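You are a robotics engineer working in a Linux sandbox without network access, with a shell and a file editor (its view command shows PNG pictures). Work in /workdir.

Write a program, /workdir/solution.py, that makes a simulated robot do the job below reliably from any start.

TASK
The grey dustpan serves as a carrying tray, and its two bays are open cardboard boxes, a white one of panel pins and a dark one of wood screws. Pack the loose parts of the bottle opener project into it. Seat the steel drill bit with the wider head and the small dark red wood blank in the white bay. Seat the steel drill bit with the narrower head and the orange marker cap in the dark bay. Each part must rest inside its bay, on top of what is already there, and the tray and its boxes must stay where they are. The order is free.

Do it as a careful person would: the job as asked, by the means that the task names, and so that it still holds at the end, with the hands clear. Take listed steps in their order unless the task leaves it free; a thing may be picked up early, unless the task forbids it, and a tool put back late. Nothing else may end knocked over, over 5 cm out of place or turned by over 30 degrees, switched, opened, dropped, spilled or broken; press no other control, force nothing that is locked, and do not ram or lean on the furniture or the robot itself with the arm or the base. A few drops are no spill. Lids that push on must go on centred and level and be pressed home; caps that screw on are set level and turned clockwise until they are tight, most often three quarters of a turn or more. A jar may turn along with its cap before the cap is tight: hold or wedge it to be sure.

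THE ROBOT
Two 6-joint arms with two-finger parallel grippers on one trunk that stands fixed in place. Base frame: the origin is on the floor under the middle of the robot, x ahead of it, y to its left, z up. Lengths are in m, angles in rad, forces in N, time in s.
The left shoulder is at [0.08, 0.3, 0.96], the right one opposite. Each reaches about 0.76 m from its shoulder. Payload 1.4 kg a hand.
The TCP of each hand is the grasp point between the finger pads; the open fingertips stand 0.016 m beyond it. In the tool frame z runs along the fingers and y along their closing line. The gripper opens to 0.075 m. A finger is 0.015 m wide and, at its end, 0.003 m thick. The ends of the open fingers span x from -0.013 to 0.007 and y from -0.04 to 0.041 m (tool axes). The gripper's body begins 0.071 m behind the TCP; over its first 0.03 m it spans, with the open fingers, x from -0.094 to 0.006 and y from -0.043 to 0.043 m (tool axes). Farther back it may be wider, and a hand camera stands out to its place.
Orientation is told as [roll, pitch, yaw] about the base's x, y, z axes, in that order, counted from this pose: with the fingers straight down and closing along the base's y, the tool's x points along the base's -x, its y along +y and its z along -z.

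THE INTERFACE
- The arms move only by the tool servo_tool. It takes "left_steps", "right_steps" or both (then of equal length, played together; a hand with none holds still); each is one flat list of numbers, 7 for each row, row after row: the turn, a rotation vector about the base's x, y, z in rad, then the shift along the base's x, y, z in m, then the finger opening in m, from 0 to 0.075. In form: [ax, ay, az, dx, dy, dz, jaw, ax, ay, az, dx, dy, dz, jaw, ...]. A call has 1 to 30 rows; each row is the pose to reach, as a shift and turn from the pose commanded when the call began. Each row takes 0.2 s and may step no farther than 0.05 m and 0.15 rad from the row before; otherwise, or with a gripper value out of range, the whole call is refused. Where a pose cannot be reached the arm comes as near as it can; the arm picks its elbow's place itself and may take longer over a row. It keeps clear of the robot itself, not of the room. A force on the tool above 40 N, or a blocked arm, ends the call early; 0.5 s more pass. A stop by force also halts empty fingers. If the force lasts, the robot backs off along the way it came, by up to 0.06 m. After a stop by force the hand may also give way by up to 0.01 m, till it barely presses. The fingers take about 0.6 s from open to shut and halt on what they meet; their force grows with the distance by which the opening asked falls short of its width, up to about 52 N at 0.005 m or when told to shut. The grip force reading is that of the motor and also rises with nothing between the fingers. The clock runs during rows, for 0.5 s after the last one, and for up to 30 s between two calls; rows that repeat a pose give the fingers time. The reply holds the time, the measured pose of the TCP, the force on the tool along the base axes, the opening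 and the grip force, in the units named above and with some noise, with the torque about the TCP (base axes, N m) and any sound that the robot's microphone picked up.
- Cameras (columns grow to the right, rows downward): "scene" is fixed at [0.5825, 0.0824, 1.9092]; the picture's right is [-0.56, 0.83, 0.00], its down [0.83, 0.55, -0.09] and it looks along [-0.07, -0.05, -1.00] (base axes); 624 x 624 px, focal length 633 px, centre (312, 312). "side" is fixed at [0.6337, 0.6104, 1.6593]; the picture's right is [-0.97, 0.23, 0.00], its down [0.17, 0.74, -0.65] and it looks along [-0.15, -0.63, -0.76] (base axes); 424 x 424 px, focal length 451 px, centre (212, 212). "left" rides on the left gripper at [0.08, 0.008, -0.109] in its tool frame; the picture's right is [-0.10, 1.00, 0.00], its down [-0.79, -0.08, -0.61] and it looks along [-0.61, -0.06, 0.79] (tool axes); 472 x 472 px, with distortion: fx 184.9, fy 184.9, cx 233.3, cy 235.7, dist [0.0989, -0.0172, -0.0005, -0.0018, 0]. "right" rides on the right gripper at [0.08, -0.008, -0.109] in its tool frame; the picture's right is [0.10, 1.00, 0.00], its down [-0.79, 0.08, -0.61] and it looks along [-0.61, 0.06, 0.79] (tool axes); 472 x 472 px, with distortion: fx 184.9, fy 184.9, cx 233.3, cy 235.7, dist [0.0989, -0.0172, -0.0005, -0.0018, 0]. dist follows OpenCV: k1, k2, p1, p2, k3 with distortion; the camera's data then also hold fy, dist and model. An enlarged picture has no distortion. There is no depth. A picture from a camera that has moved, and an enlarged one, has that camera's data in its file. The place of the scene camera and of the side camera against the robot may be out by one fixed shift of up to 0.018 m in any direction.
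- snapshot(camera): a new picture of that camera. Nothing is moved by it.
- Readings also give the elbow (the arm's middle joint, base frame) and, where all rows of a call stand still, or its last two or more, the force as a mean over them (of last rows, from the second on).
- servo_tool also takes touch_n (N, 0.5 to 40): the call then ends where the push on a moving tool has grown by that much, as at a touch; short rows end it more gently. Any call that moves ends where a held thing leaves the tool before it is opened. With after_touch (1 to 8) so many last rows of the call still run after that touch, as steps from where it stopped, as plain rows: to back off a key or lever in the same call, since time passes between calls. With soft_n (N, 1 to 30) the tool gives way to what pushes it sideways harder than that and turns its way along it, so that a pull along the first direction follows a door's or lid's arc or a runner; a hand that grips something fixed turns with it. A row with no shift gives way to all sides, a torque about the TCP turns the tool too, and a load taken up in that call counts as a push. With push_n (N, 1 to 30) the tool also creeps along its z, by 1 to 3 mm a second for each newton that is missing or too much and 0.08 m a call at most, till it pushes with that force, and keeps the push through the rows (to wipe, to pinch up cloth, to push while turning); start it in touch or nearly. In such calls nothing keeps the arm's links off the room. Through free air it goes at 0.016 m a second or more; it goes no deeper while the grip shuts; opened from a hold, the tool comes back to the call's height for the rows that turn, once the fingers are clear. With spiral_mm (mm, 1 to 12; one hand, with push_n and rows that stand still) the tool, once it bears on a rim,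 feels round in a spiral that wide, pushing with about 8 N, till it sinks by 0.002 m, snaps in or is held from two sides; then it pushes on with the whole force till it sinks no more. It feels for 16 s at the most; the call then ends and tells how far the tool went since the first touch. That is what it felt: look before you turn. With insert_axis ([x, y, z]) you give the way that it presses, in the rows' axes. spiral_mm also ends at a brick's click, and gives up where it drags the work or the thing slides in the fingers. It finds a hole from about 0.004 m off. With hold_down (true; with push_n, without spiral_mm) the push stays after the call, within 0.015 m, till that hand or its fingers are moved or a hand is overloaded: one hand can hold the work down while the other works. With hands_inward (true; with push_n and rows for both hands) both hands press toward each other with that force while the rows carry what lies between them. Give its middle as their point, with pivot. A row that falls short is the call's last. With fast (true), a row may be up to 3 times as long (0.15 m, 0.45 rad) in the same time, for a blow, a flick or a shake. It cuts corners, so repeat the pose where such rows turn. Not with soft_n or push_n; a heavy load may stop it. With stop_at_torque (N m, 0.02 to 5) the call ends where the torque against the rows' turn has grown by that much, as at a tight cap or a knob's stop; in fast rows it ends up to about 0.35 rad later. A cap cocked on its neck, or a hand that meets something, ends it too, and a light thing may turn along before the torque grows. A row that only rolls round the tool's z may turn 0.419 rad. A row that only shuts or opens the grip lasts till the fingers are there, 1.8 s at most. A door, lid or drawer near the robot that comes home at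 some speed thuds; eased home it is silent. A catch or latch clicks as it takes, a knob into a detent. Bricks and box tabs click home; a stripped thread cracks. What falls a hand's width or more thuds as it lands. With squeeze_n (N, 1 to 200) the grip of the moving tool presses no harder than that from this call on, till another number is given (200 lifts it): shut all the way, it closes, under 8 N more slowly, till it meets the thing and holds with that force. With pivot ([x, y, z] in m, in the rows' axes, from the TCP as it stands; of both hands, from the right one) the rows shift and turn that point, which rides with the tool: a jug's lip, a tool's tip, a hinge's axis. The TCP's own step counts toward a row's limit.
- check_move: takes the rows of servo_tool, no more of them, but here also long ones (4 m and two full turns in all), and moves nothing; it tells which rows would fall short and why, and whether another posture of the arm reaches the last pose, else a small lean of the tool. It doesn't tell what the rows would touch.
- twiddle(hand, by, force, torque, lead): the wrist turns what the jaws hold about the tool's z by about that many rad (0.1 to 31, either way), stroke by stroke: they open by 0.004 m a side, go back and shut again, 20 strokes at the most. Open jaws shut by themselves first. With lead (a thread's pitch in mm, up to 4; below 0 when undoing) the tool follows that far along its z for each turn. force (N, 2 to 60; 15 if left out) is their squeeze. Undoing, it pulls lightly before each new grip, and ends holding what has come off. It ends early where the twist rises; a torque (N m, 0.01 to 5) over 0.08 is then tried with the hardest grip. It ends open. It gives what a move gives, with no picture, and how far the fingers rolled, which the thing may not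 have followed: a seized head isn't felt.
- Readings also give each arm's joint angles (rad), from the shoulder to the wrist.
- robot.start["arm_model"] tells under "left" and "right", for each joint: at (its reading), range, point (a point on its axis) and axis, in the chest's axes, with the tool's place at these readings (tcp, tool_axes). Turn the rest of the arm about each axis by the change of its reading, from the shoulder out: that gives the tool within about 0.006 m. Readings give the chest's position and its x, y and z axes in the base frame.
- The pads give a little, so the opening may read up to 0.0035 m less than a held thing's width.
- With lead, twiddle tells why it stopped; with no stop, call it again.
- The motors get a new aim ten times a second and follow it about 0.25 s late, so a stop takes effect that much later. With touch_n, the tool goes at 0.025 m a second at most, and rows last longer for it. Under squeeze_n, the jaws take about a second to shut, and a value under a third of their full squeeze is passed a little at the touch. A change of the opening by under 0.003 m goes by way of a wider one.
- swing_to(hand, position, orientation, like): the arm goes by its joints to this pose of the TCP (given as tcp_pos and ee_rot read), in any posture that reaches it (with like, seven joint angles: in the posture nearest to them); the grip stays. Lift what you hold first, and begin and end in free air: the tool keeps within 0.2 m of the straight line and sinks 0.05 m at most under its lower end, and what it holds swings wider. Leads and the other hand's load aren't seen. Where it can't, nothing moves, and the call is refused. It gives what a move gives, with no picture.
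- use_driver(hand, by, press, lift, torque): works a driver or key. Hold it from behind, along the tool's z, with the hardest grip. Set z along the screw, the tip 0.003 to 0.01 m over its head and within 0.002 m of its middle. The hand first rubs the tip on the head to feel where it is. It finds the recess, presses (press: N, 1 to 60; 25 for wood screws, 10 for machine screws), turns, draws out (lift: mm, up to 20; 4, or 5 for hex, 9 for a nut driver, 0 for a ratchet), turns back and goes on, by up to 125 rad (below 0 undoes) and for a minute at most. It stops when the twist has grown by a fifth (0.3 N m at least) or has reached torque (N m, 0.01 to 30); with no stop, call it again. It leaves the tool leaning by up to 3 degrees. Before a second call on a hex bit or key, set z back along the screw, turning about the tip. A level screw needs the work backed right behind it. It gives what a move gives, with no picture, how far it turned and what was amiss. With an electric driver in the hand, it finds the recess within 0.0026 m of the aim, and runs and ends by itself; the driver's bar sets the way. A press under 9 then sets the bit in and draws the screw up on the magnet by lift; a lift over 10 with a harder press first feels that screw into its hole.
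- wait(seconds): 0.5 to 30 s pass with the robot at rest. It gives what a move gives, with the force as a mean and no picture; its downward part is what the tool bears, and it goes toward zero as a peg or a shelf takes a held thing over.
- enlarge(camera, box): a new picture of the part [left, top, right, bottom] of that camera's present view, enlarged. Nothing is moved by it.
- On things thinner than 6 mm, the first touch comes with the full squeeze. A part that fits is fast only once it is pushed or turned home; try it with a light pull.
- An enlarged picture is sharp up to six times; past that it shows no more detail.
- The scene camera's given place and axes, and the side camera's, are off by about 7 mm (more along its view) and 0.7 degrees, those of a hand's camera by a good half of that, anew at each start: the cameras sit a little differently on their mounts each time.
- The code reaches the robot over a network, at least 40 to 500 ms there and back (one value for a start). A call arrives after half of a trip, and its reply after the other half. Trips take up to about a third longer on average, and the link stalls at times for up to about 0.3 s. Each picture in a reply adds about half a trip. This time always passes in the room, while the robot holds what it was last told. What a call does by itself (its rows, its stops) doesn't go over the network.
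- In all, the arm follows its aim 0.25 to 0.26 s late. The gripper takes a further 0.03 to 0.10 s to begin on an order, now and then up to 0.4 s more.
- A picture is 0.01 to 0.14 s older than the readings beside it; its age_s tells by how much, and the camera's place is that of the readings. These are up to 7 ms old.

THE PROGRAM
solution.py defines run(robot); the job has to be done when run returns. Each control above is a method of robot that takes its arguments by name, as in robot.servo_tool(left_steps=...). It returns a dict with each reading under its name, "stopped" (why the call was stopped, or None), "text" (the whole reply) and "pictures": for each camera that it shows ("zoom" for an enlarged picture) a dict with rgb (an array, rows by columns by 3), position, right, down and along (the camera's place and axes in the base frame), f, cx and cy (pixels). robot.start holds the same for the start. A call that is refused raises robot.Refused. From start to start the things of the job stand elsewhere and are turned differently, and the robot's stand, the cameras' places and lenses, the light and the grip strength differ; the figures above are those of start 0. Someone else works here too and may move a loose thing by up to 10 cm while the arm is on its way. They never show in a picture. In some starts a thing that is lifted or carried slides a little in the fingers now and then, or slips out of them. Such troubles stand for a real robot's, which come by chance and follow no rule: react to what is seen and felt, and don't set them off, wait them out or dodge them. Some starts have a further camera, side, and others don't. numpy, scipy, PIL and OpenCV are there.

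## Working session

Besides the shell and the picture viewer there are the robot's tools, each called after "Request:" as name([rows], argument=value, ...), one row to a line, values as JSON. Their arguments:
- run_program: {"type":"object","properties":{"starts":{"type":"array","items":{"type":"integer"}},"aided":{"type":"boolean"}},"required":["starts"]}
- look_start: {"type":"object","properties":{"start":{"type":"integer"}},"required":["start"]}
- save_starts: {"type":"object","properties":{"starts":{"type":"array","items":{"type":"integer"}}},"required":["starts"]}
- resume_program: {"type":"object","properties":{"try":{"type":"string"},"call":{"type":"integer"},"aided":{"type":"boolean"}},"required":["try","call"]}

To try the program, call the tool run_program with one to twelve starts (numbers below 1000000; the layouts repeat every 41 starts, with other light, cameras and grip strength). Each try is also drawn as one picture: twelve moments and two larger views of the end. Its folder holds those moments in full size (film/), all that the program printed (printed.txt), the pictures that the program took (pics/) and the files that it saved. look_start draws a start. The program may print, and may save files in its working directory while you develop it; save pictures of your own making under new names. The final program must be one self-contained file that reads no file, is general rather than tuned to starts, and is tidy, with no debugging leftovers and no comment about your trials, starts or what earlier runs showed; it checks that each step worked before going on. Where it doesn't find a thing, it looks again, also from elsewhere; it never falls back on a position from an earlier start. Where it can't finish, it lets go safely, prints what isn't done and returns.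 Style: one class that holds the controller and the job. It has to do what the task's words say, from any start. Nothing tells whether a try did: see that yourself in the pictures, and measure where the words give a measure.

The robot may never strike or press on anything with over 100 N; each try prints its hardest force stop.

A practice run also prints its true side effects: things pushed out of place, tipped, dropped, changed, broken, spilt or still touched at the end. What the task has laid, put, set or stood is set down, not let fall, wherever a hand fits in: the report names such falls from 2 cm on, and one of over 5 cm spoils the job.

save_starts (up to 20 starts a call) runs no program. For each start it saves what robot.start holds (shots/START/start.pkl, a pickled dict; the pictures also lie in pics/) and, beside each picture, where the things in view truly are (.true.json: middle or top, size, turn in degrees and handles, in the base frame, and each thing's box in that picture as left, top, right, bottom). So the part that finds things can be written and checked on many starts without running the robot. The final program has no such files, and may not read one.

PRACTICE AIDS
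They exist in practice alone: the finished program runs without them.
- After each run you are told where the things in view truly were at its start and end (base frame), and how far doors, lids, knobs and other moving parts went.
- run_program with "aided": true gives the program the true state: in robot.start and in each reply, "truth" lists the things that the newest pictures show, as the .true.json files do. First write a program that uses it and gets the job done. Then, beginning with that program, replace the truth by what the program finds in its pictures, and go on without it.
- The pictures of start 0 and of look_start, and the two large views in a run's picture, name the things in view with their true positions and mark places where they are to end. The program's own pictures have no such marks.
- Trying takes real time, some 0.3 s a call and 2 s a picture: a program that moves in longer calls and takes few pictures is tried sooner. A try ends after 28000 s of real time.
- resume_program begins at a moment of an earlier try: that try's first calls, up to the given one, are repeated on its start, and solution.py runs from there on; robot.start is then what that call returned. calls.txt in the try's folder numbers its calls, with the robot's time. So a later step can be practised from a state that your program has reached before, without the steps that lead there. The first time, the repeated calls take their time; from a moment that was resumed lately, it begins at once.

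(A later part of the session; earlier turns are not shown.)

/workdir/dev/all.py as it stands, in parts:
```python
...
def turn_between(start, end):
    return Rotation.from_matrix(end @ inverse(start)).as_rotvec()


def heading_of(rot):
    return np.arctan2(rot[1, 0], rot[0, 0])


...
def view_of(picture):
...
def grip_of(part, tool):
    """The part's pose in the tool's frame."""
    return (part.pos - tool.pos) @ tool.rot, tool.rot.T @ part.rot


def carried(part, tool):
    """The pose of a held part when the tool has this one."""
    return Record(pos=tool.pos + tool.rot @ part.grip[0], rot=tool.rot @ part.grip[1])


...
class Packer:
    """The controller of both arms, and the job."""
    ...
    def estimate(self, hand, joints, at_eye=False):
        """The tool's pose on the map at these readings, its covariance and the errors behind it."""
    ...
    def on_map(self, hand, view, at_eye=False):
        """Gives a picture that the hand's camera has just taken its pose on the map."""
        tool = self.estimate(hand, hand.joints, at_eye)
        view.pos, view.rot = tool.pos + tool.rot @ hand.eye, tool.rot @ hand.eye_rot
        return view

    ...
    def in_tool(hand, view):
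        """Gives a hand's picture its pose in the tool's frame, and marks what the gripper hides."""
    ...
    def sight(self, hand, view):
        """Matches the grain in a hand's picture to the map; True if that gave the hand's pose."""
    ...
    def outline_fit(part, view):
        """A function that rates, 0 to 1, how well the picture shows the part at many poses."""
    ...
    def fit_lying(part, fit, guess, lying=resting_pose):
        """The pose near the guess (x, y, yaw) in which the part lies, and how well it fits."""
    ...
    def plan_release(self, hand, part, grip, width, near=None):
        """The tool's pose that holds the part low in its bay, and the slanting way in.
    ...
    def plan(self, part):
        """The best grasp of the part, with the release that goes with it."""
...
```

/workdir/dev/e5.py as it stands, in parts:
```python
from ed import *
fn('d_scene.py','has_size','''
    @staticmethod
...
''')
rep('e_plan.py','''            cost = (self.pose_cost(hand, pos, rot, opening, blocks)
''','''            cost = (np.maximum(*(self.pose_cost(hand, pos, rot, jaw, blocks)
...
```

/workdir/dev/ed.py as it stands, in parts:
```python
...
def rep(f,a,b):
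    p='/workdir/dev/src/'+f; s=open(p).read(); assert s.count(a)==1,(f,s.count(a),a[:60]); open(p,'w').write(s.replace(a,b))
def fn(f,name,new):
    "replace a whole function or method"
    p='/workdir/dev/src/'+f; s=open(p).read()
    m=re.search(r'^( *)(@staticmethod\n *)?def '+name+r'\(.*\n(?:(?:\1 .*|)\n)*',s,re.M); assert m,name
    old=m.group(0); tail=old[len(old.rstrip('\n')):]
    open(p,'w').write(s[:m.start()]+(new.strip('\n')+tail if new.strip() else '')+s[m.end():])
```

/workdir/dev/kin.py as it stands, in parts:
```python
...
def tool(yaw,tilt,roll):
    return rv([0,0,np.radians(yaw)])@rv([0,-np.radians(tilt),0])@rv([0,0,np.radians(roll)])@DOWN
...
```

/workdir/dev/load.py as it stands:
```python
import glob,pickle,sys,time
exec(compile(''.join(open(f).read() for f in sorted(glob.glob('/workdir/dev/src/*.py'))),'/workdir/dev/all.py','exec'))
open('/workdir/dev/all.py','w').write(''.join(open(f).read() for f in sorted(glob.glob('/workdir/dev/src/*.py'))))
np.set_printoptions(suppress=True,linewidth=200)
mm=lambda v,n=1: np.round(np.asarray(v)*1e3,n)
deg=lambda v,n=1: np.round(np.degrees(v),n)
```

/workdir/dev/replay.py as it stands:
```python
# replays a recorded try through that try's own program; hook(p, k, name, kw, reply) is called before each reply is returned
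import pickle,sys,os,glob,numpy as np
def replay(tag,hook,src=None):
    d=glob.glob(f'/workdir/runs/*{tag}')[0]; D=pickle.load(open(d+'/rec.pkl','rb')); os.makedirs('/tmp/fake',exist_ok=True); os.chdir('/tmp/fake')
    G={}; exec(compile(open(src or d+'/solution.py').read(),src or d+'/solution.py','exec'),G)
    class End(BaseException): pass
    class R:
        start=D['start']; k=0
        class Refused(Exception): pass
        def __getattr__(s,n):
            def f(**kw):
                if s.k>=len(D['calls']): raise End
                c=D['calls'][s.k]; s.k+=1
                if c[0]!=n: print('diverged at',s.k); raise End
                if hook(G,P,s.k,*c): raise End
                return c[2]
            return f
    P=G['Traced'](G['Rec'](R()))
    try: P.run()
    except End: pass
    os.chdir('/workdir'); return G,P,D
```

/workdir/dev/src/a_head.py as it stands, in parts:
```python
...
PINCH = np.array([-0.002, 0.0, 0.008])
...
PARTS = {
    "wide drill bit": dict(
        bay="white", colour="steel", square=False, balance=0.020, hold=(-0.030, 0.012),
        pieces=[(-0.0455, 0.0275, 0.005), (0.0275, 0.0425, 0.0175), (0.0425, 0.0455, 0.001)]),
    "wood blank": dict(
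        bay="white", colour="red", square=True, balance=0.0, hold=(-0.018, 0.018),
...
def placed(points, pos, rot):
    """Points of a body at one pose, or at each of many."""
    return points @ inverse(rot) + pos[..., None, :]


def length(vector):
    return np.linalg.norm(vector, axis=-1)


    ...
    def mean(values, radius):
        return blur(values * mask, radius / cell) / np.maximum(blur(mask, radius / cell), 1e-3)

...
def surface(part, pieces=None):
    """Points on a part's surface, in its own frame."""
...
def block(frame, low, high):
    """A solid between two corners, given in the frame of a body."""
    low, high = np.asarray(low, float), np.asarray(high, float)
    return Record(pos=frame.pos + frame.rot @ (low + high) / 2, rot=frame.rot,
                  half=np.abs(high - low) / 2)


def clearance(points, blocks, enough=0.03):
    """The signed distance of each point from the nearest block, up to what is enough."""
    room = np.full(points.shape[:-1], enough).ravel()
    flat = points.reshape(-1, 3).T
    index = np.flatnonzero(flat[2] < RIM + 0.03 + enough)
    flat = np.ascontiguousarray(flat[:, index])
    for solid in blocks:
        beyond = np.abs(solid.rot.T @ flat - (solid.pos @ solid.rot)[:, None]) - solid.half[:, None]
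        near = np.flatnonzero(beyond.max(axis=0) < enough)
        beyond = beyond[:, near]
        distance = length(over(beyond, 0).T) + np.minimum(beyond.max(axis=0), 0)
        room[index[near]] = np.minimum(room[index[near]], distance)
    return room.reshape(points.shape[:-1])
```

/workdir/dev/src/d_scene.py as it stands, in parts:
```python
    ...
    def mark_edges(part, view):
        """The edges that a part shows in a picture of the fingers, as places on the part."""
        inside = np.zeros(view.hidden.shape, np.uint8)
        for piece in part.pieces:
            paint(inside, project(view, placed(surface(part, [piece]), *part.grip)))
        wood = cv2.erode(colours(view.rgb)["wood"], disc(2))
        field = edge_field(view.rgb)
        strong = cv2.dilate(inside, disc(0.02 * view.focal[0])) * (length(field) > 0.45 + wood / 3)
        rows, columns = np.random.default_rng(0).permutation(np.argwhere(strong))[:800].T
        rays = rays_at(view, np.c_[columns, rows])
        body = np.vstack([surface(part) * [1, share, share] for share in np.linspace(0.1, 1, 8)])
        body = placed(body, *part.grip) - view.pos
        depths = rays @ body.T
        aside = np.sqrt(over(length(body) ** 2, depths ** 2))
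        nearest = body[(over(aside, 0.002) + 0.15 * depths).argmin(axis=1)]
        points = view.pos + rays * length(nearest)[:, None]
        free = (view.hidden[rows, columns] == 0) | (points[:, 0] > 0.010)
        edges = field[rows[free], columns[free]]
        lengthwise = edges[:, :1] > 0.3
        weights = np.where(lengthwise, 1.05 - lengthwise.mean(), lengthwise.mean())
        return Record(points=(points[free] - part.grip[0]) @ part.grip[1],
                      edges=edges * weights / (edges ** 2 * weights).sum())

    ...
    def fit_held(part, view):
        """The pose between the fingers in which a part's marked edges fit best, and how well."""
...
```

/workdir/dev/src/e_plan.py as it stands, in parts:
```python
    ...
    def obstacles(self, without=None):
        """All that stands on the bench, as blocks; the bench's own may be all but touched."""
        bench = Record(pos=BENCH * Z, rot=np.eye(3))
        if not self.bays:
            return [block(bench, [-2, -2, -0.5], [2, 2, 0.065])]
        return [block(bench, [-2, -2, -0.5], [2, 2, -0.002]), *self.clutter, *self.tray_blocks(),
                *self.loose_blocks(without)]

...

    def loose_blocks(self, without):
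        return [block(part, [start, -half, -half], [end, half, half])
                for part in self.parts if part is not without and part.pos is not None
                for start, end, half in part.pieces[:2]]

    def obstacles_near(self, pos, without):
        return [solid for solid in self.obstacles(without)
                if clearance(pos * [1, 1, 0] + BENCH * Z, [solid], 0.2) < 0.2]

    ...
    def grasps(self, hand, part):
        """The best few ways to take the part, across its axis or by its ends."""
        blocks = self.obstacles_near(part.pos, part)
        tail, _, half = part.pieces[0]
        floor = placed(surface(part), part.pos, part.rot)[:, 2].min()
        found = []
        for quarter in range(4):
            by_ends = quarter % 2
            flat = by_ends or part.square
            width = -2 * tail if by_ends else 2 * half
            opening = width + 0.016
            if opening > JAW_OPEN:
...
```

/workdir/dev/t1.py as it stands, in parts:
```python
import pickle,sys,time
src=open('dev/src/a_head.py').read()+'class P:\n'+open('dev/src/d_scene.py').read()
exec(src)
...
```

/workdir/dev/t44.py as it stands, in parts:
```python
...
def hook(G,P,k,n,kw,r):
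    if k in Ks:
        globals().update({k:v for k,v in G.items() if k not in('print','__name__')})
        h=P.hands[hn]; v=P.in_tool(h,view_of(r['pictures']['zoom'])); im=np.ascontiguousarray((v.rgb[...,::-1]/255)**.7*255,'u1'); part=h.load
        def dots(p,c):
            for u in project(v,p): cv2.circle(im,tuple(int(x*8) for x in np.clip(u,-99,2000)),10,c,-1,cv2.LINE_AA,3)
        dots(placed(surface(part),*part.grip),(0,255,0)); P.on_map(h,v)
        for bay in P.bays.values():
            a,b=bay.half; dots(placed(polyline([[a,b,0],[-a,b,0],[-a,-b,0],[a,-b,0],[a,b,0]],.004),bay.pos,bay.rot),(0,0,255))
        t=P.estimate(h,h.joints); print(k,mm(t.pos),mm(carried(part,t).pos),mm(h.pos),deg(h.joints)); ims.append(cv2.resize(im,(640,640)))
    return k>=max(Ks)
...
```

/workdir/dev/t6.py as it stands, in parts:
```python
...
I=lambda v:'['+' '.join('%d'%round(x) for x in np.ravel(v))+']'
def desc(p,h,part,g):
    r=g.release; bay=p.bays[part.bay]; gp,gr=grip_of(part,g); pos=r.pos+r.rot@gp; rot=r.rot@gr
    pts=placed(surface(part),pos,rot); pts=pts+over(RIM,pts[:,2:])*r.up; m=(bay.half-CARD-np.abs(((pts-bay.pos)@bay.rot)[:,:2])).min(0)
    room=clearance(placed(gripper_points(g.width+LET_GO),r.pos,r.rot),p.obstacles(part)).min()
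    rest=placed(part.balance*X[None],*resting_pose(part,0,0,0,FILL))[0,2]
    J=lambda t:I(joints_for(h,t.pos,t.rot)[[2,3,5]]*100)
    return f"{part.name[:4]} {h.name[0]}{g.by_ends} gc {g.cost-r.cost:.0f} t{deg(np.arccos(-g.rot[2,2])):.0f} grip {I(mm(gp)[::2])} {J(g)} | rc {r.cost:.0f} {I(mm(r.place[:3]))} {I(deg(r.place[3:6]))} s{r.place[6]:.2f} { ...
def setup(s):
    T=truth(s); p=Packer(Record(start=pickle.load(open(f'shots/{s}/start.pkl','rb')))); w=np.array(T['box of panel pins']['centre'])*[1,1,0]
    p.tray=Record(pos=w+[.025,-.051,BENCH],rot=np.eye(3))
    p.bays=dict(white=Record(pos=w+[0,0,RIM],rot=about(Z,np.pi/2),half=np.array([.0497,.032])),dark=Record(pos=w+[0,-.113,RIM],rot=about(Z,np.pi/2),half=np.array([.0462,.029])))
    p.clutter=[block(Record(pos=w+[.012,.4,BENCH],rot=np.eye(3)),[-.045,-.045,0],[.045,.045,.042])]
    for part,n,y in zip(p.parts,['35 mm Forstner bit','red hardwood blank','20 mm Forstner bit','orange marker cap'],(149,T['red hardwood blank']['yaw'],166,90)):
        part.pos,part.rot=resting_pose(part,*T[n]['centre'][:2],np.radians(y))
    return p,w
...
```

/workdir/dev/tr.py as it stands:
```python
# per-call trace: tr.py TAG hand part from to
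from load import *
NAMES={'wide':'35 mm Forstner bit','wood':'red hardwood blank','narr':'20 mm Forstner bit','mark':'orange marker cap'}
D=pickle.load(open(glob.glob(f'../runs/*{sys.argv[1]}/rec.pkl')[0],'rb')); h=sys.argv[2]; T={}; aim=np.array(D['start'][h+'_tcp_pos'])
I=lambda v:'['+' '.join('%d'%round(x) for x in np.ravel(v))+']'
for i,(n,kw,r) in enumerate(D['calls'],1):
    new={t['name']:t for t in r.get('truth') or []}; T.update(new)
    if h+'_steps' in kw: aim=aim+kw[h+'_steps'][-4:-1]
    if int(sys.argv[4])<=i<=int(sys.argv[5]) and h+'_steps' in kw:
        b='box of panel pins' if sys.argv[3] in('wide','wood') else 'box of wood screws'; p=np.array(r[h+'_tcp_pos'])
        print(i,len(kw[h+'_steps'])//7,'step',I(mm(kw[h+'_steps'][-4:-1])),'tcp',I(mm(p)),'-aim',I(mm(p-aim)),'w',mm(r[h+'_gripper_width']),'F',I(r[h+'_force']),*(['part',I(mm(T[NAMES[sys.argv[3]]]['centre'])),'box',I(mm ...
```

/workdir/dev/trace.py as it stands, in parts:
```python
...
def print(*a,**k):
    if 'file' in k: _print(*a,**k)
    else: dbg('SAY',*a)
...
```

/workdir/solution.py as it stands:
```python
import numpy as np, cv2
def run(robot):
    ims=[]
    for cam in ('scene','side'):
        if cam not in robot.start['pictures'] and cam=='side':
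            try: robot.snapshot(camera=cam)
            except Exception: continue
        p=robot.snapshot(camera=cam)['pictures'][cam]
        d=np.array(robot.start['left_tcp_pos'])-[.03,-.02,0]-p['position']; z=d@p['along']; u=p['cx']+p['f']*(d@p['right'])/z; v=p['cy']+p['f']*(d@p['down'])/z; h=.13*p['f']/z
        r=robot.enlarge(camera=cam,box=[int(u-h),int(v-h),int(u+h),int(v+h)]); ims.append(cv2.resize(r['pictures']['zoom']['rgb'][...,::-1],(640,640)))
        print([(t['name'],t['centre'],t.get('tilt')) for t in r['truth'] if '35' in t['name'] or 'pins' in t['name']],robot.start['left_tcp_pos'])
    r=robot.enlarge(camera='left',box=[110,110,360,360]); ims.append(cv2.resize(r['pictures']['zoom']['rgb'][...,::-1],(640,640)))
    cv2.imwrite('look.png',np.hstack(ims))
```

View /workdir/dev/t.png

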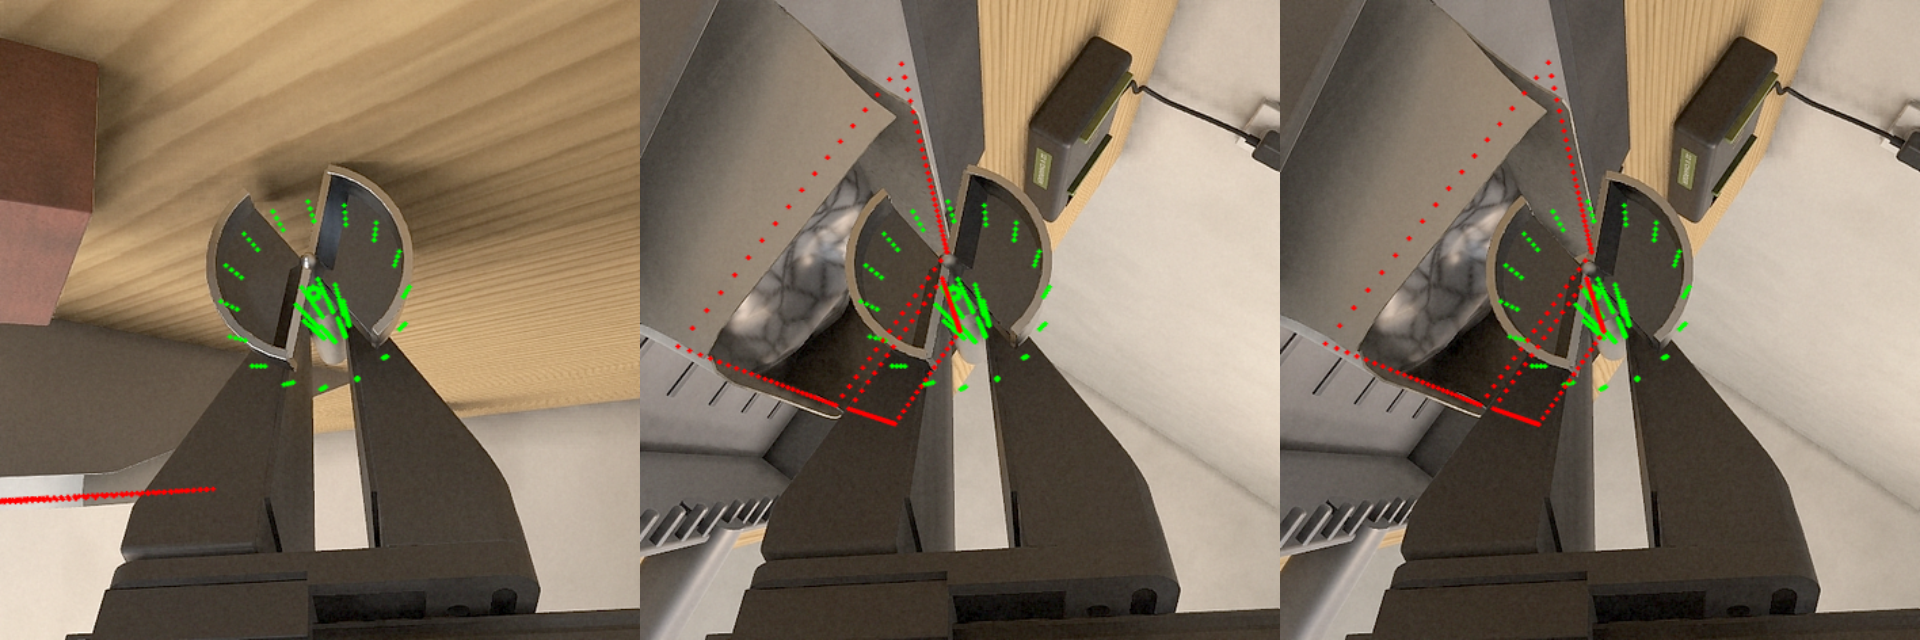

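```bash
cd /workdir/dev && python tr.py 019_start89 left wide 45 66; grep -h -B1 'jaw 0.0' ../runs/019_*/dbg.txt ../runs/017_*/dbg.txt | grep -v '^--' | sed 's/#[0-9]* *//; s/steer //; s/jaw 0.0//; s/lead //; s/moved //' | paste - - | paste - - - -
```

```text
45 19 step [348 -265 -40] tcp [629 120 977] -aim [0 5 6] w 74.5 F [-3 1 0] [271 859 750 792 1400 -168]
47 2 step [-2 -1 -16] tcp [628 117 960] -aim [1 2 5] w 74.5 F [8 -1 3] [276 873 785 766 1401 -162]
48 1 step [-3 -4 0] tcp [625 112 956] -aim [1 1 1] w 74.5 F [-10 3 -2] [286 873 796 763 1403 -161]
49 2 step [0 1 -7] tcp [625 113 953] -aim [0 1 5] w 74.5 F [-7 2 -2] [284 880 791 768 1401 -161]
50 1 step [1 1 -4] tcp [625 114 950] -aim [0 1 6] w 74.5 F [-8 2 -2] [283 885 791 766 1401 -161]
51 1 step [0 2 0] tcp [626 114 950] -aim [0 0 6] w 74.5 F [-7 2 -1] [283 885 791 768 1401 -161]
52 1 step [0 1 0] tcp [626 115 950] -aim [0 -1 6] w 74.5 F [-8 2 -1] [281 887 791 768 1401 -161]
54 3 step [0 0 0] tcp [626 115 949] -aim [0 -1 5] w 26.5 F [-1 0 1] [281 892 782 775 1401 -159]
55 3 step [0 2 -12] tcp [626 117 940] -aim [0 -1 9] w 26.5 F [-2 0 0] [278 906 784 773 1401 -157]
56 3 step [-1 0 -12] tcp [624 118 923] -aim [-1 -1 4] w 26.5 F [-8 2 -1] [278 929 792 773 1403 -159]
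57 2 step [2 -1 -8] tcp [626 117 921] -aim [0 -1 9] w 26.5 F [6 -2 2] [279 934 801 754 1403 -159]
58 2 step [-1 0 -6] tcp [626 116 916] -aim [1 -2 11] w 26.5 F [-2 1 1] [278 944 796 756 1400 -159]
59 1 step [-1 0 -3] tcp [628 116 914] -aim [3 -2 12] w 26.5 F [-6 0 0] [278 958 775 763 1400 -161]
60 1 step [-2 1 0] tcp [628 116 915] -aim [6 -3 12] w 26.5 F [3 -1 2] [278 956 777 763 1401 -159]
61 1 step [-2 0 0] tcp [627 116 914] -aim [7 -4 12] w 26.5 F [2 0 2] [278 958 773 768 1400 -161]
62 1 step [-2 0 0] tcp [625 116 914] -aim [8 -4 11] w 26.5 F [-6 1 -1] [279 960 766 784 1401 -159]
63 3 step [0 0 0] tcp [626 116 914] -aim [8 -4 11] w 9.0 F [-5 2 1] [279 960 766 782 1401 -162]
65 8 step [3 -1 57] tcp [618 120 942] -aim [-3 0 -17] w 9.0 F [8 -2 0] [278 888 794 805 1401 -162]
4 [0.9] [1 1 8] 	 9.0 [0.8 -0.4 1.5]	4 [1.0] [-1 0 6] 	 21.7 [0.4 0.5 0.1]	4 [1.1] [0 2 11] 	 8.1 [1.8 0.3 1.5]	4 [1.1] [0 1 7] 	 51.2 [0.5 0.5 -0.1]
3 [0.6] [-1 0 4] 	 8.9 [0.5 -0.3 0.3]	3 [1.2] [-1 0 3] 	 55.1 [0.0 0.0 0.1]	4 [0.9] [0 -1 7] 	 8.3 [0.4 0.2 0.2]	7 [0.8] [4 1 7] 	 13.9 [0.5 -0.2 0.1]
4 [1.3] [1 -1 8] 	 8.7 [0.2 -0.9 -0.2]	3 [1.3] [-1 -1 2] 	 21.4 [0.4 -0.5 0.2]	4 [1.1] [0 -1 7] 	 8.4 [0.3 0.2 0.2]	4 [1.2] [1 -1 5] 	 13.9 [0.6 0.6 0.4]
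4 [0.9] [-1 -1 4] 	 8.9 [1.0 0.2 0.8]	3 [0.5] [1 0 5] 	 21.5 [0.1 0.4 0.1]	4 [0.5] [-1 -1 5] 	 8.3 [0.6 0.8 0.2]	4 [0.9] [-2 0 2] 	 13.2 [0.3 0.3 -0.2]
9 [1.0] [8 -3 12] 	 9.0 [-0.4 -0.2 -0.2]	5 [0.9] [-2 0 3] 	 55.0 [0.1 0.4 0.0]	8 [1.1] [1 2 8] 	 8.3 [-0.1 -0.5 -0.2]	5 [1.6] [2 0 10] 	 12.2 [-1.1 0.1 0.3]
4 [0.8] [-1 0 7] 	 8.7 [2.0 -1.0 0.6]	3 [0.6] [1 1 7] 	 21.5 [0.2 0.1 0.1]	4 [1.0] [1 -1 9] 	 8.4 [0.0 -0.3 0.0]	3 [1.0] [0 2 4] 	 13.0 [-0.8 0.1 -0.5]
3 [1.2] [0 0 5] 	 9.0 [1.4 -0.1 0.2]	7 [1.1] [1 0 5] 	 21.6 [1.2 0.4 -0.3]	4 [1.0] [-1 0 8] 	 8.3 [0.5 0.3 0.5]	6 [0.7] [-1 1 7] 	 13.7 [0.2 -0.1 -0.1]
8 [0.6] [8 -3 11] 	 9.0 [0.5 0.1 0.3]	4 [0.9] [-1 1 11] 	 55.0 [0.7 -0.3 -0.4]	3 [0.6] [0 0 5] 	 8.2 [1.7 -0.5 0.3]	5 [1.2] [-1 0 10] 	 51.5 [0.8 -1.9 -0.1]
3 [1.0] [0 -1 5] 	 51.5 [-0.1 -0.3 0.0]	5 [1.1] [1 -2 4] 	 9.0 [1.3 0.0 0.7]	3 [0.4] [0 -1 8] 	 55.0 [0.4 -0.1 0.1]	4 [1.4] [1 1 6] 	 8.5 [1.1 0.0 0.2]
5 [0.8] [-1 2 3] 	 13.9 [-0.2 0.0 0.0]	6 [0.4] [1 -3 6] 	 8.9 [1.4 0.3 -0.3]	4 [1.0] [0 2 5] 	 21.6 [-0.4 -1.4 -0.5]	4 [0.6] [1 0 6] 	 8.4 [-0.3 -1.2 0.1]
3 [1.1] [-1 0 3] 	 13.9 [1.0 -0.2 -0.1]	10 [-0.7 0.6 0.2] [5] 	 9.0 [-1.0 0.6 0.3]	4 [0.1 0.4 0.3] [8] 	 55.4 [0.5 0.5 0.0]	4 [0.5 -0.1 -0.1] [4] 	 8.4 [-0.3 -1.3 0.0]
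5 [0.6 0.8 -0.3] [3] 	 13.9 [0.3 0.1 0.0]	5 [0.1 0.5 0.4] [9] 	 8.9 [2.2 -0.9 0.9]	3 [0.8 0.5 -0.1] [6] 	 21.5 [0.9 -0.4 0.2]	9 [-0.5 -0.2 0.1] [8] 	 8.1 [0.3 0.0 0.3]
5 [-0.9 -0.2 -0.3] [4] 	 13.7 [-1.1 -0.1 -0.1]	8 [-0.3 0.4 0.8] [11] 	 8.9 [-1.0 0.2 -0.5]	5 [0.2 0.9 1.2] [7] 	 21.6 [0.4 0.1 0.2]	4 [0.5 0.1 -1.1] [9] 	 8.4 [0.2 0.2 -0.2]
4 [0.5 0.7 1.0] [6] 	 51.4 [0.2 0.7 0.0]			
```

```bash
cd /workdir && cat > dev/collect7.py <<'E'
# state at each closing
import sys,cv2,copy; sys.path.insert(0,'/workdir/dev')
from replay import *
from types import SimpleNamespace as N
for tag in sys.argv[1:]:
    out=[]
    def hook(G,P,k,n,kw,r):
        h=[h for h in P.hands if h.load]
        if n=='enlarge' and h and kw['camera']==h[0].name:
            h=h[0]; part=h.load; first=not out or out[-1].grasp is not part.grasp
            globals().update({k:v for k,v in G.items() if k not in('print','__name__','N')})
            if first: out.append(N(tag=tag,k=k,name=part.name,grasp=part.grasp,grip=part.grip,pos=part.pos,rot=part.rot,views=[],tool=P.estimate(h,h.joints)))
            c=out[-1]; v=P.in_tool(h,view_of(r['pictures']['zoom'])); w=copy.copy(v); w.rgb=w.rgb.astype('u1'); c.views.append(w)
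            T=P.robot.truth
            if T: w.err=np.array(T[NAMES[part.name[:4]]]['centre'])-np.array(T[BOX[part.bay]]['centre'])*[1,1,0]-(carried(part,P.estimate(h,h.joints)).pos-P.bays[part.bay].pos*[1,1,0])
            if first:
                got=[]; P.add_sighting=lambda h,fit,area: got.append((fit,area)); e=P.estimate(h,h.joints,True)
                Packer.sight(P,h,P.on_map(h,v,True)); del P.add_sighting; P.on_map(h,v); s=''
                if got:
                    f,a=got[0]; s='%.2f %.3f'%(f.score,a)+F(mm(f.pos-e.pos))+F(deg(turn_between(e.rot,f.rot))); c.seen=N(pos=f.pos+c.tool.pos-e.pos,rot=f.rot); v.pos,v.rot=c.seen.pos+f.rot@h.eye,f.rot@h.eye_rot
                q=Packer.fit_lying(part,P.outline_fit(part,v),[*part.pos[:2],heading_of(part.rot)]); c.lying=q
                print(tag[4:],k,part.name[:4],s,'lying %.2f'%q.score,F(mm(q.pos-part.pos)[:2]),F(deg(turn_between(part.rot,q.rot))[2]),flush=True)
    replay(tag,hook)
    for c in out: c.width=c.grasp.width; del c.grasp
    pickle.dump(out,open(f'/workdir/dev/grips_{tag}.pkl','wb'))
E
export OMP_NUM_THREADS=1; (python dev/collect7.py 019_start8{9,2,3,4,5} 017_start49 2>/dev/null > /tmp/a.txt & python dev/collect7.py 019_start8{6,7,8} 019_start9{0,1} 017_start5{3,9} 2>/dev/null > /tmp/b.txt; wait); cat /tmp/a.txt /tmp/b.txt | sort -k3,3 | sed 's/start//'
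```

```text
49 218 mark 0.81 0.016[1.0 1.2 0.8][-0.1 0.0 -0.1] lying 0.54 [-1.2 1.3] [-4.8]
53 198 mark 0.90 0.009[0.0 -0.0 0.2][0.4 -0.5 0.1] lying 0.60 [0.0 -0.5] [0.3]
59 189 mark 0.75 0.017[-0.1 1.0 0.4][0.0 -0.1 0.1] lying 0.56 [1.2 0.1] [-0.4]
82 190 mark 0.78 0.017[-0.0 1.5 -0.4][0.1 0.1 0.3] lying 0.55 [1.6 0.9] [1.3]
83 189 mark 0.81 0.017[1.4 -0.3 0.2][-0.1 -0.2 -0.1] lying 0.55 [-0.9 -1.0] [-7.1]
84 186 mark 0.83 0.014[-0.3 -0.4 0.0][0.0 0.1 -0.0] lying 0.57 [-1.1 1.2] [4.0]
85 203 mark 0.87 0.012[0.0 -0.3 -0.0][-0.2 0.0 -0.1] lying 0.57 [-0.6 0.5] [0.8]
86 194 mark 0.88 0.014[0.2 -1.1 -0.1][-0.2 -0.1 0.0] lying 0.57 [-0.7 -1.5] [-1.6]
87 196 mark 0.87 0.017[0.6 -0.0 0.3][-0.1 0.0 -0.0] lying 0.52 [-0.6 0.0] [1.9]
88 199 mark 0.84 0.015[-0.6 -0.2 0.2][-0.1 -0.1 -0.0] lying 0.56 [-2.3 -1.3] [-7.4]
89 208 mark 0.74 0.019[0.3 -0.6 -0.3][0.1 -0.3 0.0] lying 0.58 [1.3 -1.7] [-2.5]
89 240 mark 0.74 0.018[0.2 -0.4 -0.1][0.1 -0.2 0.1] lying 0.57 [-0.6 -1.6] [-0.5]
90 185 mark 0.81 0.016[0.8 1.5 1.1][-0.2 0.1 -0.2] lying 0.57 [-1.0 1.3] [-4.4]
91 213 mark 0.77 0.013[0.6 -0.8 0.2][0.1 -0.1 -0.1] lying 0.58 [-0.9 -1.3] [-6.0]
49 164 narr 0.79 0.024[0.8 0.5 0.1][-0.0 0.0 0.0] lying 0.41 [0.2 -0.9] [-0.4]
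53 151 narr 0.75 0.021[0.1 0.1 0.3][-0.0 0.0 -0.1] lying 0.41 [1.3 0.4] [-1.3]
59 139 narr 0.90 0.021[-0.5 -0.1 0.1][-0.1 -0.0 -0.1] lying 0.43 [1.1 -0.5] [-0.8]
82 147 narr 0.89 0.015[-0.4 0.7 -0.2][0.0 0.0 0.0] lying 0.44 [11.5 2.8] [176.3]
83 143 narr 0.87 0.020[0.7 0.4 0.7][-0.0 -0.1 0.1] lying 0.40 [1.1 1.7] [-0.4]
84 143 narr 0.88 0.017[-0.5 -0.3 0.2][-0.1 0.1 -0.1] lying 0.36 [5.5 -0.9] [174.3]
85 155 narr 0.87 0.024[-0.0 -0.1 0.5][0.0 -0.1 0.0] lying 0.42 [1.7 0.2] [-0.4]
86 150 narr 0.91 0.022[-0.2 1.0 0.2][-0.0 -0.1 -0.0] lying 0.41 [1.1 1.5] [-0.4]
87 146 narr 0.86 0.023[-0.3 0.6 0.6][-0.1 0.0 -0.1] lying 0.44 [1.1 0.2] [-0.9]
88 154 narr 0.90 0.022[-0.4 0.9 0.4][-0.1 0.0 0.1] lying 0.36 [3.2 1.5] [174.8]
89 158 narr 0.78 0.018[-0.9 0.3 0.5][0.1 -0.2 0.1] lying 0.43 [-2.3 0.8] [-0.9]
90 144 narr 0.87 0.022[0.9 -0.6 0.7][0.0 0.0 0.1] lying 0.39 [1.6 0.8] [0.3]
91 170 narr 0.88 0.021[0.5 0.4 -0.0][-0.1 -0.1 0.0] lying 0.38 [6.5 -0.2] [174.0]
49 65 wide 0.86 0.019[-0.4 0.5 0.3][0.1 -0.1 0.1] lying 0.39 [-1.7 5.5] [5.1]
53 57 wide 0.88 0.021[0.4 1.1 0.5][0.1 -0.1 0.2] lying 0.42 [-1.6 1.5] [0.4]
59 59 wide 0.87 0.021[0.5 0.1 0.9][-0.1 -0.1 0.0] lying 0.38 [-1.3 5.6] [5.9]
82 56 wide 0.84 0.021[0.6 -0.2 0.3][-0.0 -0.0 0.1] lying 0.44 [-1.9 0.6] [-2.6]
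83 61 wide 0.85 0.020[0.8 0.3 1.0][0.1 -0.2 0.2] lying 0.45 [0.0 0.2] [0.3]
84 57 wide 0.89 0.019[0.1 0.4 0.7][-0.0 -0.0 0.1] lying 0.37 [-6.9 -0.1] [-8.9]
85 55 wide 0.80 0.018[0.1 0.1 0.1][0.1 -0.0 0.3] lying 0.42 [-4.5 -3.1] [-8.7]
86 62 wide 0.82 0.022[0.5 0.1 0.5][0.0 -0.1 0.2] lying 0.39 [0.2 4.9] [6.2]
87 59 wide 0.87 0.020[0.3 1.1 1.1][-0.0 -0.1 0.1] lying 0.47 [-2.5 2.2] [0.1]
88 59 wide 0.87 0.022[0.1 0.3 0.6][-0.0 -0.0 0.2] lying 0.42 [-2.5 0.7] [-2.4]
89 64 wide 0.89 0.019[0.0 -0.4 0.4][-0.1 -0.0 -0.1] lying 0.44 [-7.2 14.0] [11.2]
90 58 wide 0.88 0.020[-0.4 0.8 0.3][0.1 -0.0 -0.0] lying 0.41 [4.7 -5.5] [-167.1]
91 57 wide 0.86 0.018[-0.0 0.7 0.3][0.2 0.0 0.3] lying 0.42 [-5.3 -0.5] [-8.6]
49 126 wood 0.83 0.014[-1.1 0.2 0.3][0.0 0.1 0.0] lying 0.41 [-1.7 -0.3] [-19.3]
53 106 wood 0.90 0.012[0.1 2.3 -0.1][0.0 0.0 0.2] lying 0.59 [-1.7 -4.0] [-12.7]
59 102 wood 0.88 0.015[-0.2 2.0 1.1][0.0 -0.1 0.2] lying 0.42 [-1.6 -3.0] [-10.4]
82 101 wood 0.70 0.024[-0.1 -0.1 0.3][-0.0 0.1 -0.0] lying 0.52 [0.4 -0.0] [0.3]
83 103 wood 0.73 0.020[0.7 1.4 -0.1][0.1 0.0 0.4] lying 0.41 [-0.6 1.7] [7.4]
84 108 wood 0.77 0.028[0.0 0.1 0.5][-0.0 -0.1 0.0] lying 0.45 [-0.9 0.9] [1.1]
85 113 wood 0.80 0.012[-0.4 -0.1 0.2][0.0 -0.1 -0.1] lying 0.66 [1.8 -4.5] [-10.5]
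86 109 wood 0.71 0.020[0.2 2.0 -0.2][-0.0 -0.1 0.1] lying 0.41 [-0.4 2.2] [6.7]
87 111 wood 0.76 0.015[-0.5 0.8 0.4][0.1 0.1 0.5] lying 0.47 [4.4 -2.3] [-10.9]
88 111 wood 0.64 0.025[-0.9 -1.1 0.0][-0.1 -0.1 -0.1] lying 0.53 [0.6 0.9] [1.7]
89 121 wood 0.74 0.009[-0.2 -0.0 -0.0][0.1 -0.4 0.2] lying 0.46 [-2.3 -1.3] [-21.5]
90 105 wood 0.81 0.017[-0.8 -0.3 0.5][0.0 0.1 0.0] lying 0.41 [-1.3 0.5] [6.6]
91 133 wood 0.74 0.020[-0.8 2.6 -0.3][0.1 -0.0 -0.0] lying 0.47 [-7.2 0.4] [-13.0]
```

```bash
cd /workdir/dev && python - <<'E'
from ed import *
fn('e_plan.py','loose_blocks','''
    def loose_blocks(self, without):
        return [solid for part in self.parts if part is not without and part.pos is not None
                for solid in blocks_of(part)]
''')
rep('a_head.py','def clearance(','''def blocks_of(part):
    return [block(part, [start, -half, -half], [end, half, half])
            for start, end, half in part.pieces[:2]]


def clearance(''')
rep('e_plan.py','''        blocks = self.obstacles_near(part.pos, part)
        tail''','''        blocks = self.obstacles_near(part.pos, part) + blocks_of(part)[1:]
        tail''')
rep('d_scene.py','np.where(lengthwise, 1.05 - lengthwise.mean(), lengthwise.mean())','np.abs(lengthwise - lengthwise.mean()) + 0.05')
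E
cat > t45.py <<'E'
from load import *
for f in sorted(glob.glob('grips_*.pkl')):
    for c in pickle.load(open(f,'rb')):
        if c.name[:4] not in sys.argv[1:]: continue
        part=Record(**PARTS[c.name],grip=c.grip)
        for v in c.views: v.rgb=v.rgb.astype('f4')
        part.marks=Packer.mark_edges(part,c.views[0]); s=''
        for v in c.views[1:]:
            r=Packer.fit_held(part,v); skin=surface(part)*[1,part.square,part.square]
            s+=' %.2f/%.1f'%(r.score,1e3*length(placed(skin,*r.grip)-placed(skin,*c.grip)).max())
        print(c.tag[9:],c.name[:4],mm(c.width,0),len(part.marks.points),s,*[mm(v.err,0) for v in c.views[-1:] if hasattr(v,'err')],'slant',deg(np.arcsin(c.grip[1][2,0]),0),'at',mm(((PINCH-c.grip[0])@c.grip[1])[0],0))
E
python t45.py mark wide; cat t6.py; cat t36.py
```

```text
49 wide 10.0 799  0.89/0.0 0.84/0.0 0.40/3.2 0.42/2.8 [-2. -1.  7.] slant -40.0 at 8.0
49 mark 14.0 534  0.87/0.0 0.76/0.0 0.80/0.5 [ 1.  1. -1.] slant 4.0 at -3.0
53 wide 10.0 785  0.87/0.0 0.80/0.0 0.71/0.0 [ 2. -1. -1.] slant -41.0 at 5.0
53 mark 14.0 569  0.65/0.0 0.43/0.0 0.52/0.0 [ 0. -0. -0.] slant -0.0 at -2.0
59 wide 10.0 784  0.89/0.0 0.80/0.0 0.72/0.0 [ 0. -1.  3.] slant -40.0 at 8.0
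59 mark 52.0 654  0.91/0.0 0.72/0.3 0.74/0.5 0.69/0.9 0.70/0.0 [17. -2. -1.] slant -0.0 at 0.0
82 wide 10.0 797  0.87/0.0 0.82/0.0 0.76/0.0 slant -40.0 at 8.0
82 mark 52.0 642  0.80/0.0 0.52/0.4 0.58/0.0 slant 0.0 at 0.0
83 wide 10.0 771  0.87/0.0 0.77/0.0 0.71/0.0 slant -37.0 at 7.0
83 mark 14.0 556  0.75/0.0 0.68/0.0 0.71/0.0 slant 4.0 at -2.0
84 wide 10.0 785  0.89/0.0 0.81/0.0 0.73/0.0 slant -40.0 at 7.0
84 mark 14.0 541  0.71/0.0 0.57/0.3 0.60/0.4 slant -4.0 at -2.0
85 wide 10.0 793  0.87/0.0 0.84/0.0 0.83/0.0 slant -41.0 at 6.0
85 mark 14.0 557  0.83/0.0 0.63/0.0 0.63/0.0 slant -0.0 at -2.0
86 wide 10.0 790  0.78/0.0 0.72/0.0 0.72/0.0 slant -40.0 at 7.0
86 mark 14.0 453  0.71/0.0 0.66/0.0 0.71/0.0 slant -16.0 at 2.0
87 wide 10.0 800  0.84/0.0 0.76/0.0 0.70/0.0 slant -41.0 at 6.0
87 mark 14.0 523  0.70/2.6 0.61/2.7 0.62/2.2 slant -8.0 at 2.0
88 wide 10.0 797  0.88/0.0 0.80/0.0 0.74/0.0 slant -40.0 at 6.0
88 mark 14.0 509  0.86/0.0 0.70/0.0 0.74/0.0 slant 8.0 at -2.0
89 wide 10.0 762  0.79/0.0 0.67/0.0 0.64/0.0 0.51/1.4 slant -48.0 at 7.0
89 mark 52.0 642  0.90/0.0 slant 0.0 at -0.0
89 mark 52.0 657  0.94/0.0 0.79/0.3 0.83/0.4 slant -0.0 at 0.0
90 wide 10.0 797  0.84/0.0 0.81/0.0 0.74/0.0 slant -40.0 at 6.0
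90 mark 14.0 564  0.66/0.0 0.59/0.0 0.61/0.0 slant -4.0 at 2.0
91 wide 10.0 775  0.85/0.0 0.75/0.0 0.68/0.0 slant -41.0 at 7.0
91 mark 14.0 509  0.82/0.0 0.70/0.0 0.70/0.0 slant -4.0 at 1.0
exec(open('dev/load.py').read())
sys.path.insert(0,'dev'); from lay import truth
I=lambda v:'['+' '.join('%d'%round(x) for x in np.ravel(v))+']'
def desc(p,h,part,g):
    r=g.release; bay=p.bays[part.bay]; gp,gr=grip_of(part,g); pos=r.pos+r.rot@gp; rot=r.rot@gr
    pts=placed(surface(part),pos,rot); pts=pts+over(RIM,pts[:,2:])*r.up; m=(bay.half-CARD-np.abs(((pts-bay.pos)@bay.rot)[:,:2])).min(0)
    room=clearance(placed(gripper_points(g.width+LET_GO),r.pos,r.rot),p.obstacles(part)).min()
    rest=placed(part.balance*X[None],*resting_pose(part,0,0,0,FILL))[0,2]
    J=lambda t:I(joints_for(h,t.pos,t.rot)[[2,3,5]]*100)
    return f"{part.name[:4]} {h.name[0]}{g.by_ends} gc {g.cost-r.cost:.0f} t{deg(np.arccos(-g.rot[2,2])):.0f} grip {I(mm(gp)[::2])} {J(g)} | rc {r.cost:.0f} {I(mm(r.place[:3]))} {I(deg(r.place[3:6]))} s{r.place[6]:.2f} {J(r)} marg {I(mm(m))} room {mm(room):.0f} drop {mm(pos[2]+part.balance*rot[2,0]-rest):.0f}",pos,rot
def setup(s):
    T=truth(s); p=Packer(Record(start=pickle.load(open(f'shots/{s}/start.pkl','rb')))); w=np.array(T['box of panel pins']['centre'])*[1,1,0]
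    p.tray=Record(pos=w+[.025,-.051,BENCH],rot=np.eye(3))
    p.bays=dict(white=Record(pos=w+[0,0,RIM],rot=about(Z,np.pi/2),half=np.array([.0497,.032])),dark=Record(pos=w+[0,-.113,RIM],rot=about(Z,np.pi/2),half=np.array([.0462,.029])))
    p.clutter=[block(Record(pos=w+[.012,.4,BENCH],rot=np.eye(3)),[-.045,-.045,0],[.045,.045,.042])]
    for part,n,y in zip(p.parts,['35 mm Forstner bit','red hardwood blank','20 mm Forstner bit','orange marker cap'],(149,T['red hardwood blank']['yaw'],166,90)):
        part.pos,part.rot=resting_pose(part,*T[n]['centre'][:2],np.radians(y))
    return p,w
if __name__=='__main__':
  for s in map(int,sys.argv[1:]):
    p,w=setup(s); print('start',s,w[:2])
    for part in p.parts:
        t=time.time(); g=p.plan(part); c=g.cost-g.release.cost; g.release=p.plan_release(g.hand,part,grip_of(part,g),g.width,g.release); g.cost=c+g.release.cost
        d,pos,rot=desc(p,g.hand,part,g); print('  ',d,'%.0fs'%(time.time()-t))
        part.pos,part.rot=resting_pose(part,*pos[:2],np.arctan2(rot[1,0],rot[0,0]),FILL)
from load import *
I=lambda v:'['+' '.join('%d'%round(x) for x in np.ravel(v))+']'
def state(tag,i):
    k,d=pickle.load(open(f'plans_{tag}.pkl','rb'))[i]; P=Packer.__new__(Packer); P.__dict__.update(d); return P,P.parts[k]
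if __name__=='__main__':
  P,part=state(sys.argv[1],int(sys.argv[2])); print({k:mm(b.half) for k,b in P.bays.items()},[deg(h.bias) for h in P.hands])
  for c in P.clutter: print('clutter',mm(c.pos-part.pos,0),mm(c.half,0))
  for h in P.hands:
    for g in P.grasps(h,part):
        r=P.plan_release(h,part,grip_of(part,g),g.width); print(h.name,'w%d'%mm(g.width),'%.1f %.1f'%(g.cost,r.cost),I(deg(np.arccos(-g.rot[2,2]))),I(mm(grip_of(part,g)[0])),I(mm(r.place[:3])),I(deg(r.place[3:6])))
```

```bash
cd /workdir && sed -i 's/{g.by_ends}/{mm(g.width):.0f}/' dev/t6.py && cat > dev/t46.py <<'E'
import sys; sys.path.insert(0,'dev')
from t6 import *
seen=set()
for s in range(20):
    p,w=setup(s)
    if tuple(w) in seen: continue
    seen.add(tuple(w))
    if len(seen)%2!=int(sys.argv[1]): continue
    part=p.parts[int(sys.argv[2])]; g=p.plan(part); c=g.cost-g.release.cost; g.release=p.plan_release(g.hand,part,grip_of(part,g),g.width,g.release); g.cost=c+g.release.cost
    gp,gr=grip_of(part,g); print(w[:2],desc(p,g.hand,part,g)[0],'sl',I(deg(np.arcsin(gr[2,0]))),'at',I(mm(((PINCH-gp)@gr)[0])))
E
export OMP_NUM_THREADS=1; (python dev/t46.py 0 0 > /tmp/a.txt & python dev/t46.py 1 0 > /tmp/b.txt; wait); sort /tmp/a.txt /tmp/b.txt
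```

```text
[ 0.57 -0.05] wide l10 gc 2 t18 grip [-4 7] [53 116 -16] | rc 13 [0 -1 -9] [-5 -9 -33] s0.02 [49 84 -118] marg [3 9] room 4 drop 26 sl [-28] at [2]
[ 0.62 -0.05] wide l10 gc 4 t30 grip [2 10] [50 97 -27] | rc 14 [0 1 -4] [-7 -8 -26] s-0.00 [50 66 -132] marg [3 10] room 4 drop 30 sl [-36] at [-2]
[ 0.67 -0.05] wide l10 gc 7 t39 grip [6 5] [47 76 -29] | rc 21 [0 1 4] [-10 -6 -41] s0.00 [41 46 -145] marg [3 7] room 3 drop 38 sl [-48] at [-8]
[0.52 0.1 ] wide l10 gc 1 t6 grip [-12 6] [93 121 -43] | rc 5 [7 -6 -15] [164 -28 8] s-0.23 [57 135 162] marg [8 9] room 5 drop 26 sl [-16] at [9]
[0.57 0.05] wide l10 gc 1 t12 grip [-12 9] [50 133 -33] | rc 6 [6 -4 -11] [167 -28 30] s-0.24 [52 114 184] marg [8 9] room 5 drop 30 sl [-16] at [9]
[0.62 0.  ] wide l10 gc 4 t30 grip [2 5] [71 86 -26] | rc 10 [-4 -6 -3] [16 -21 -47] s0.29 [48 69 -120] marg [6 8] room 4 drop 36 sl [-40] at [-4]
[0.62 0.05] wide l10 gc 2 t22 grip [-4 8] [45 114 -36] | rc 10 [-4 -6 -4] [15 -23 -44] s0.29 [50 80 -121] marg [6 9] room 5 drop 35 sl [-32] at [2]
[0.67 0.05] wide l10 gc 6 t35 grip [2 11] [64 77 -50] | rc 11 [-4 -6 -3] [16 -22 -31] s0.31 [45 63 -133] marg [6 8] room 4 drop 36 sl [-40] at [-1]
```

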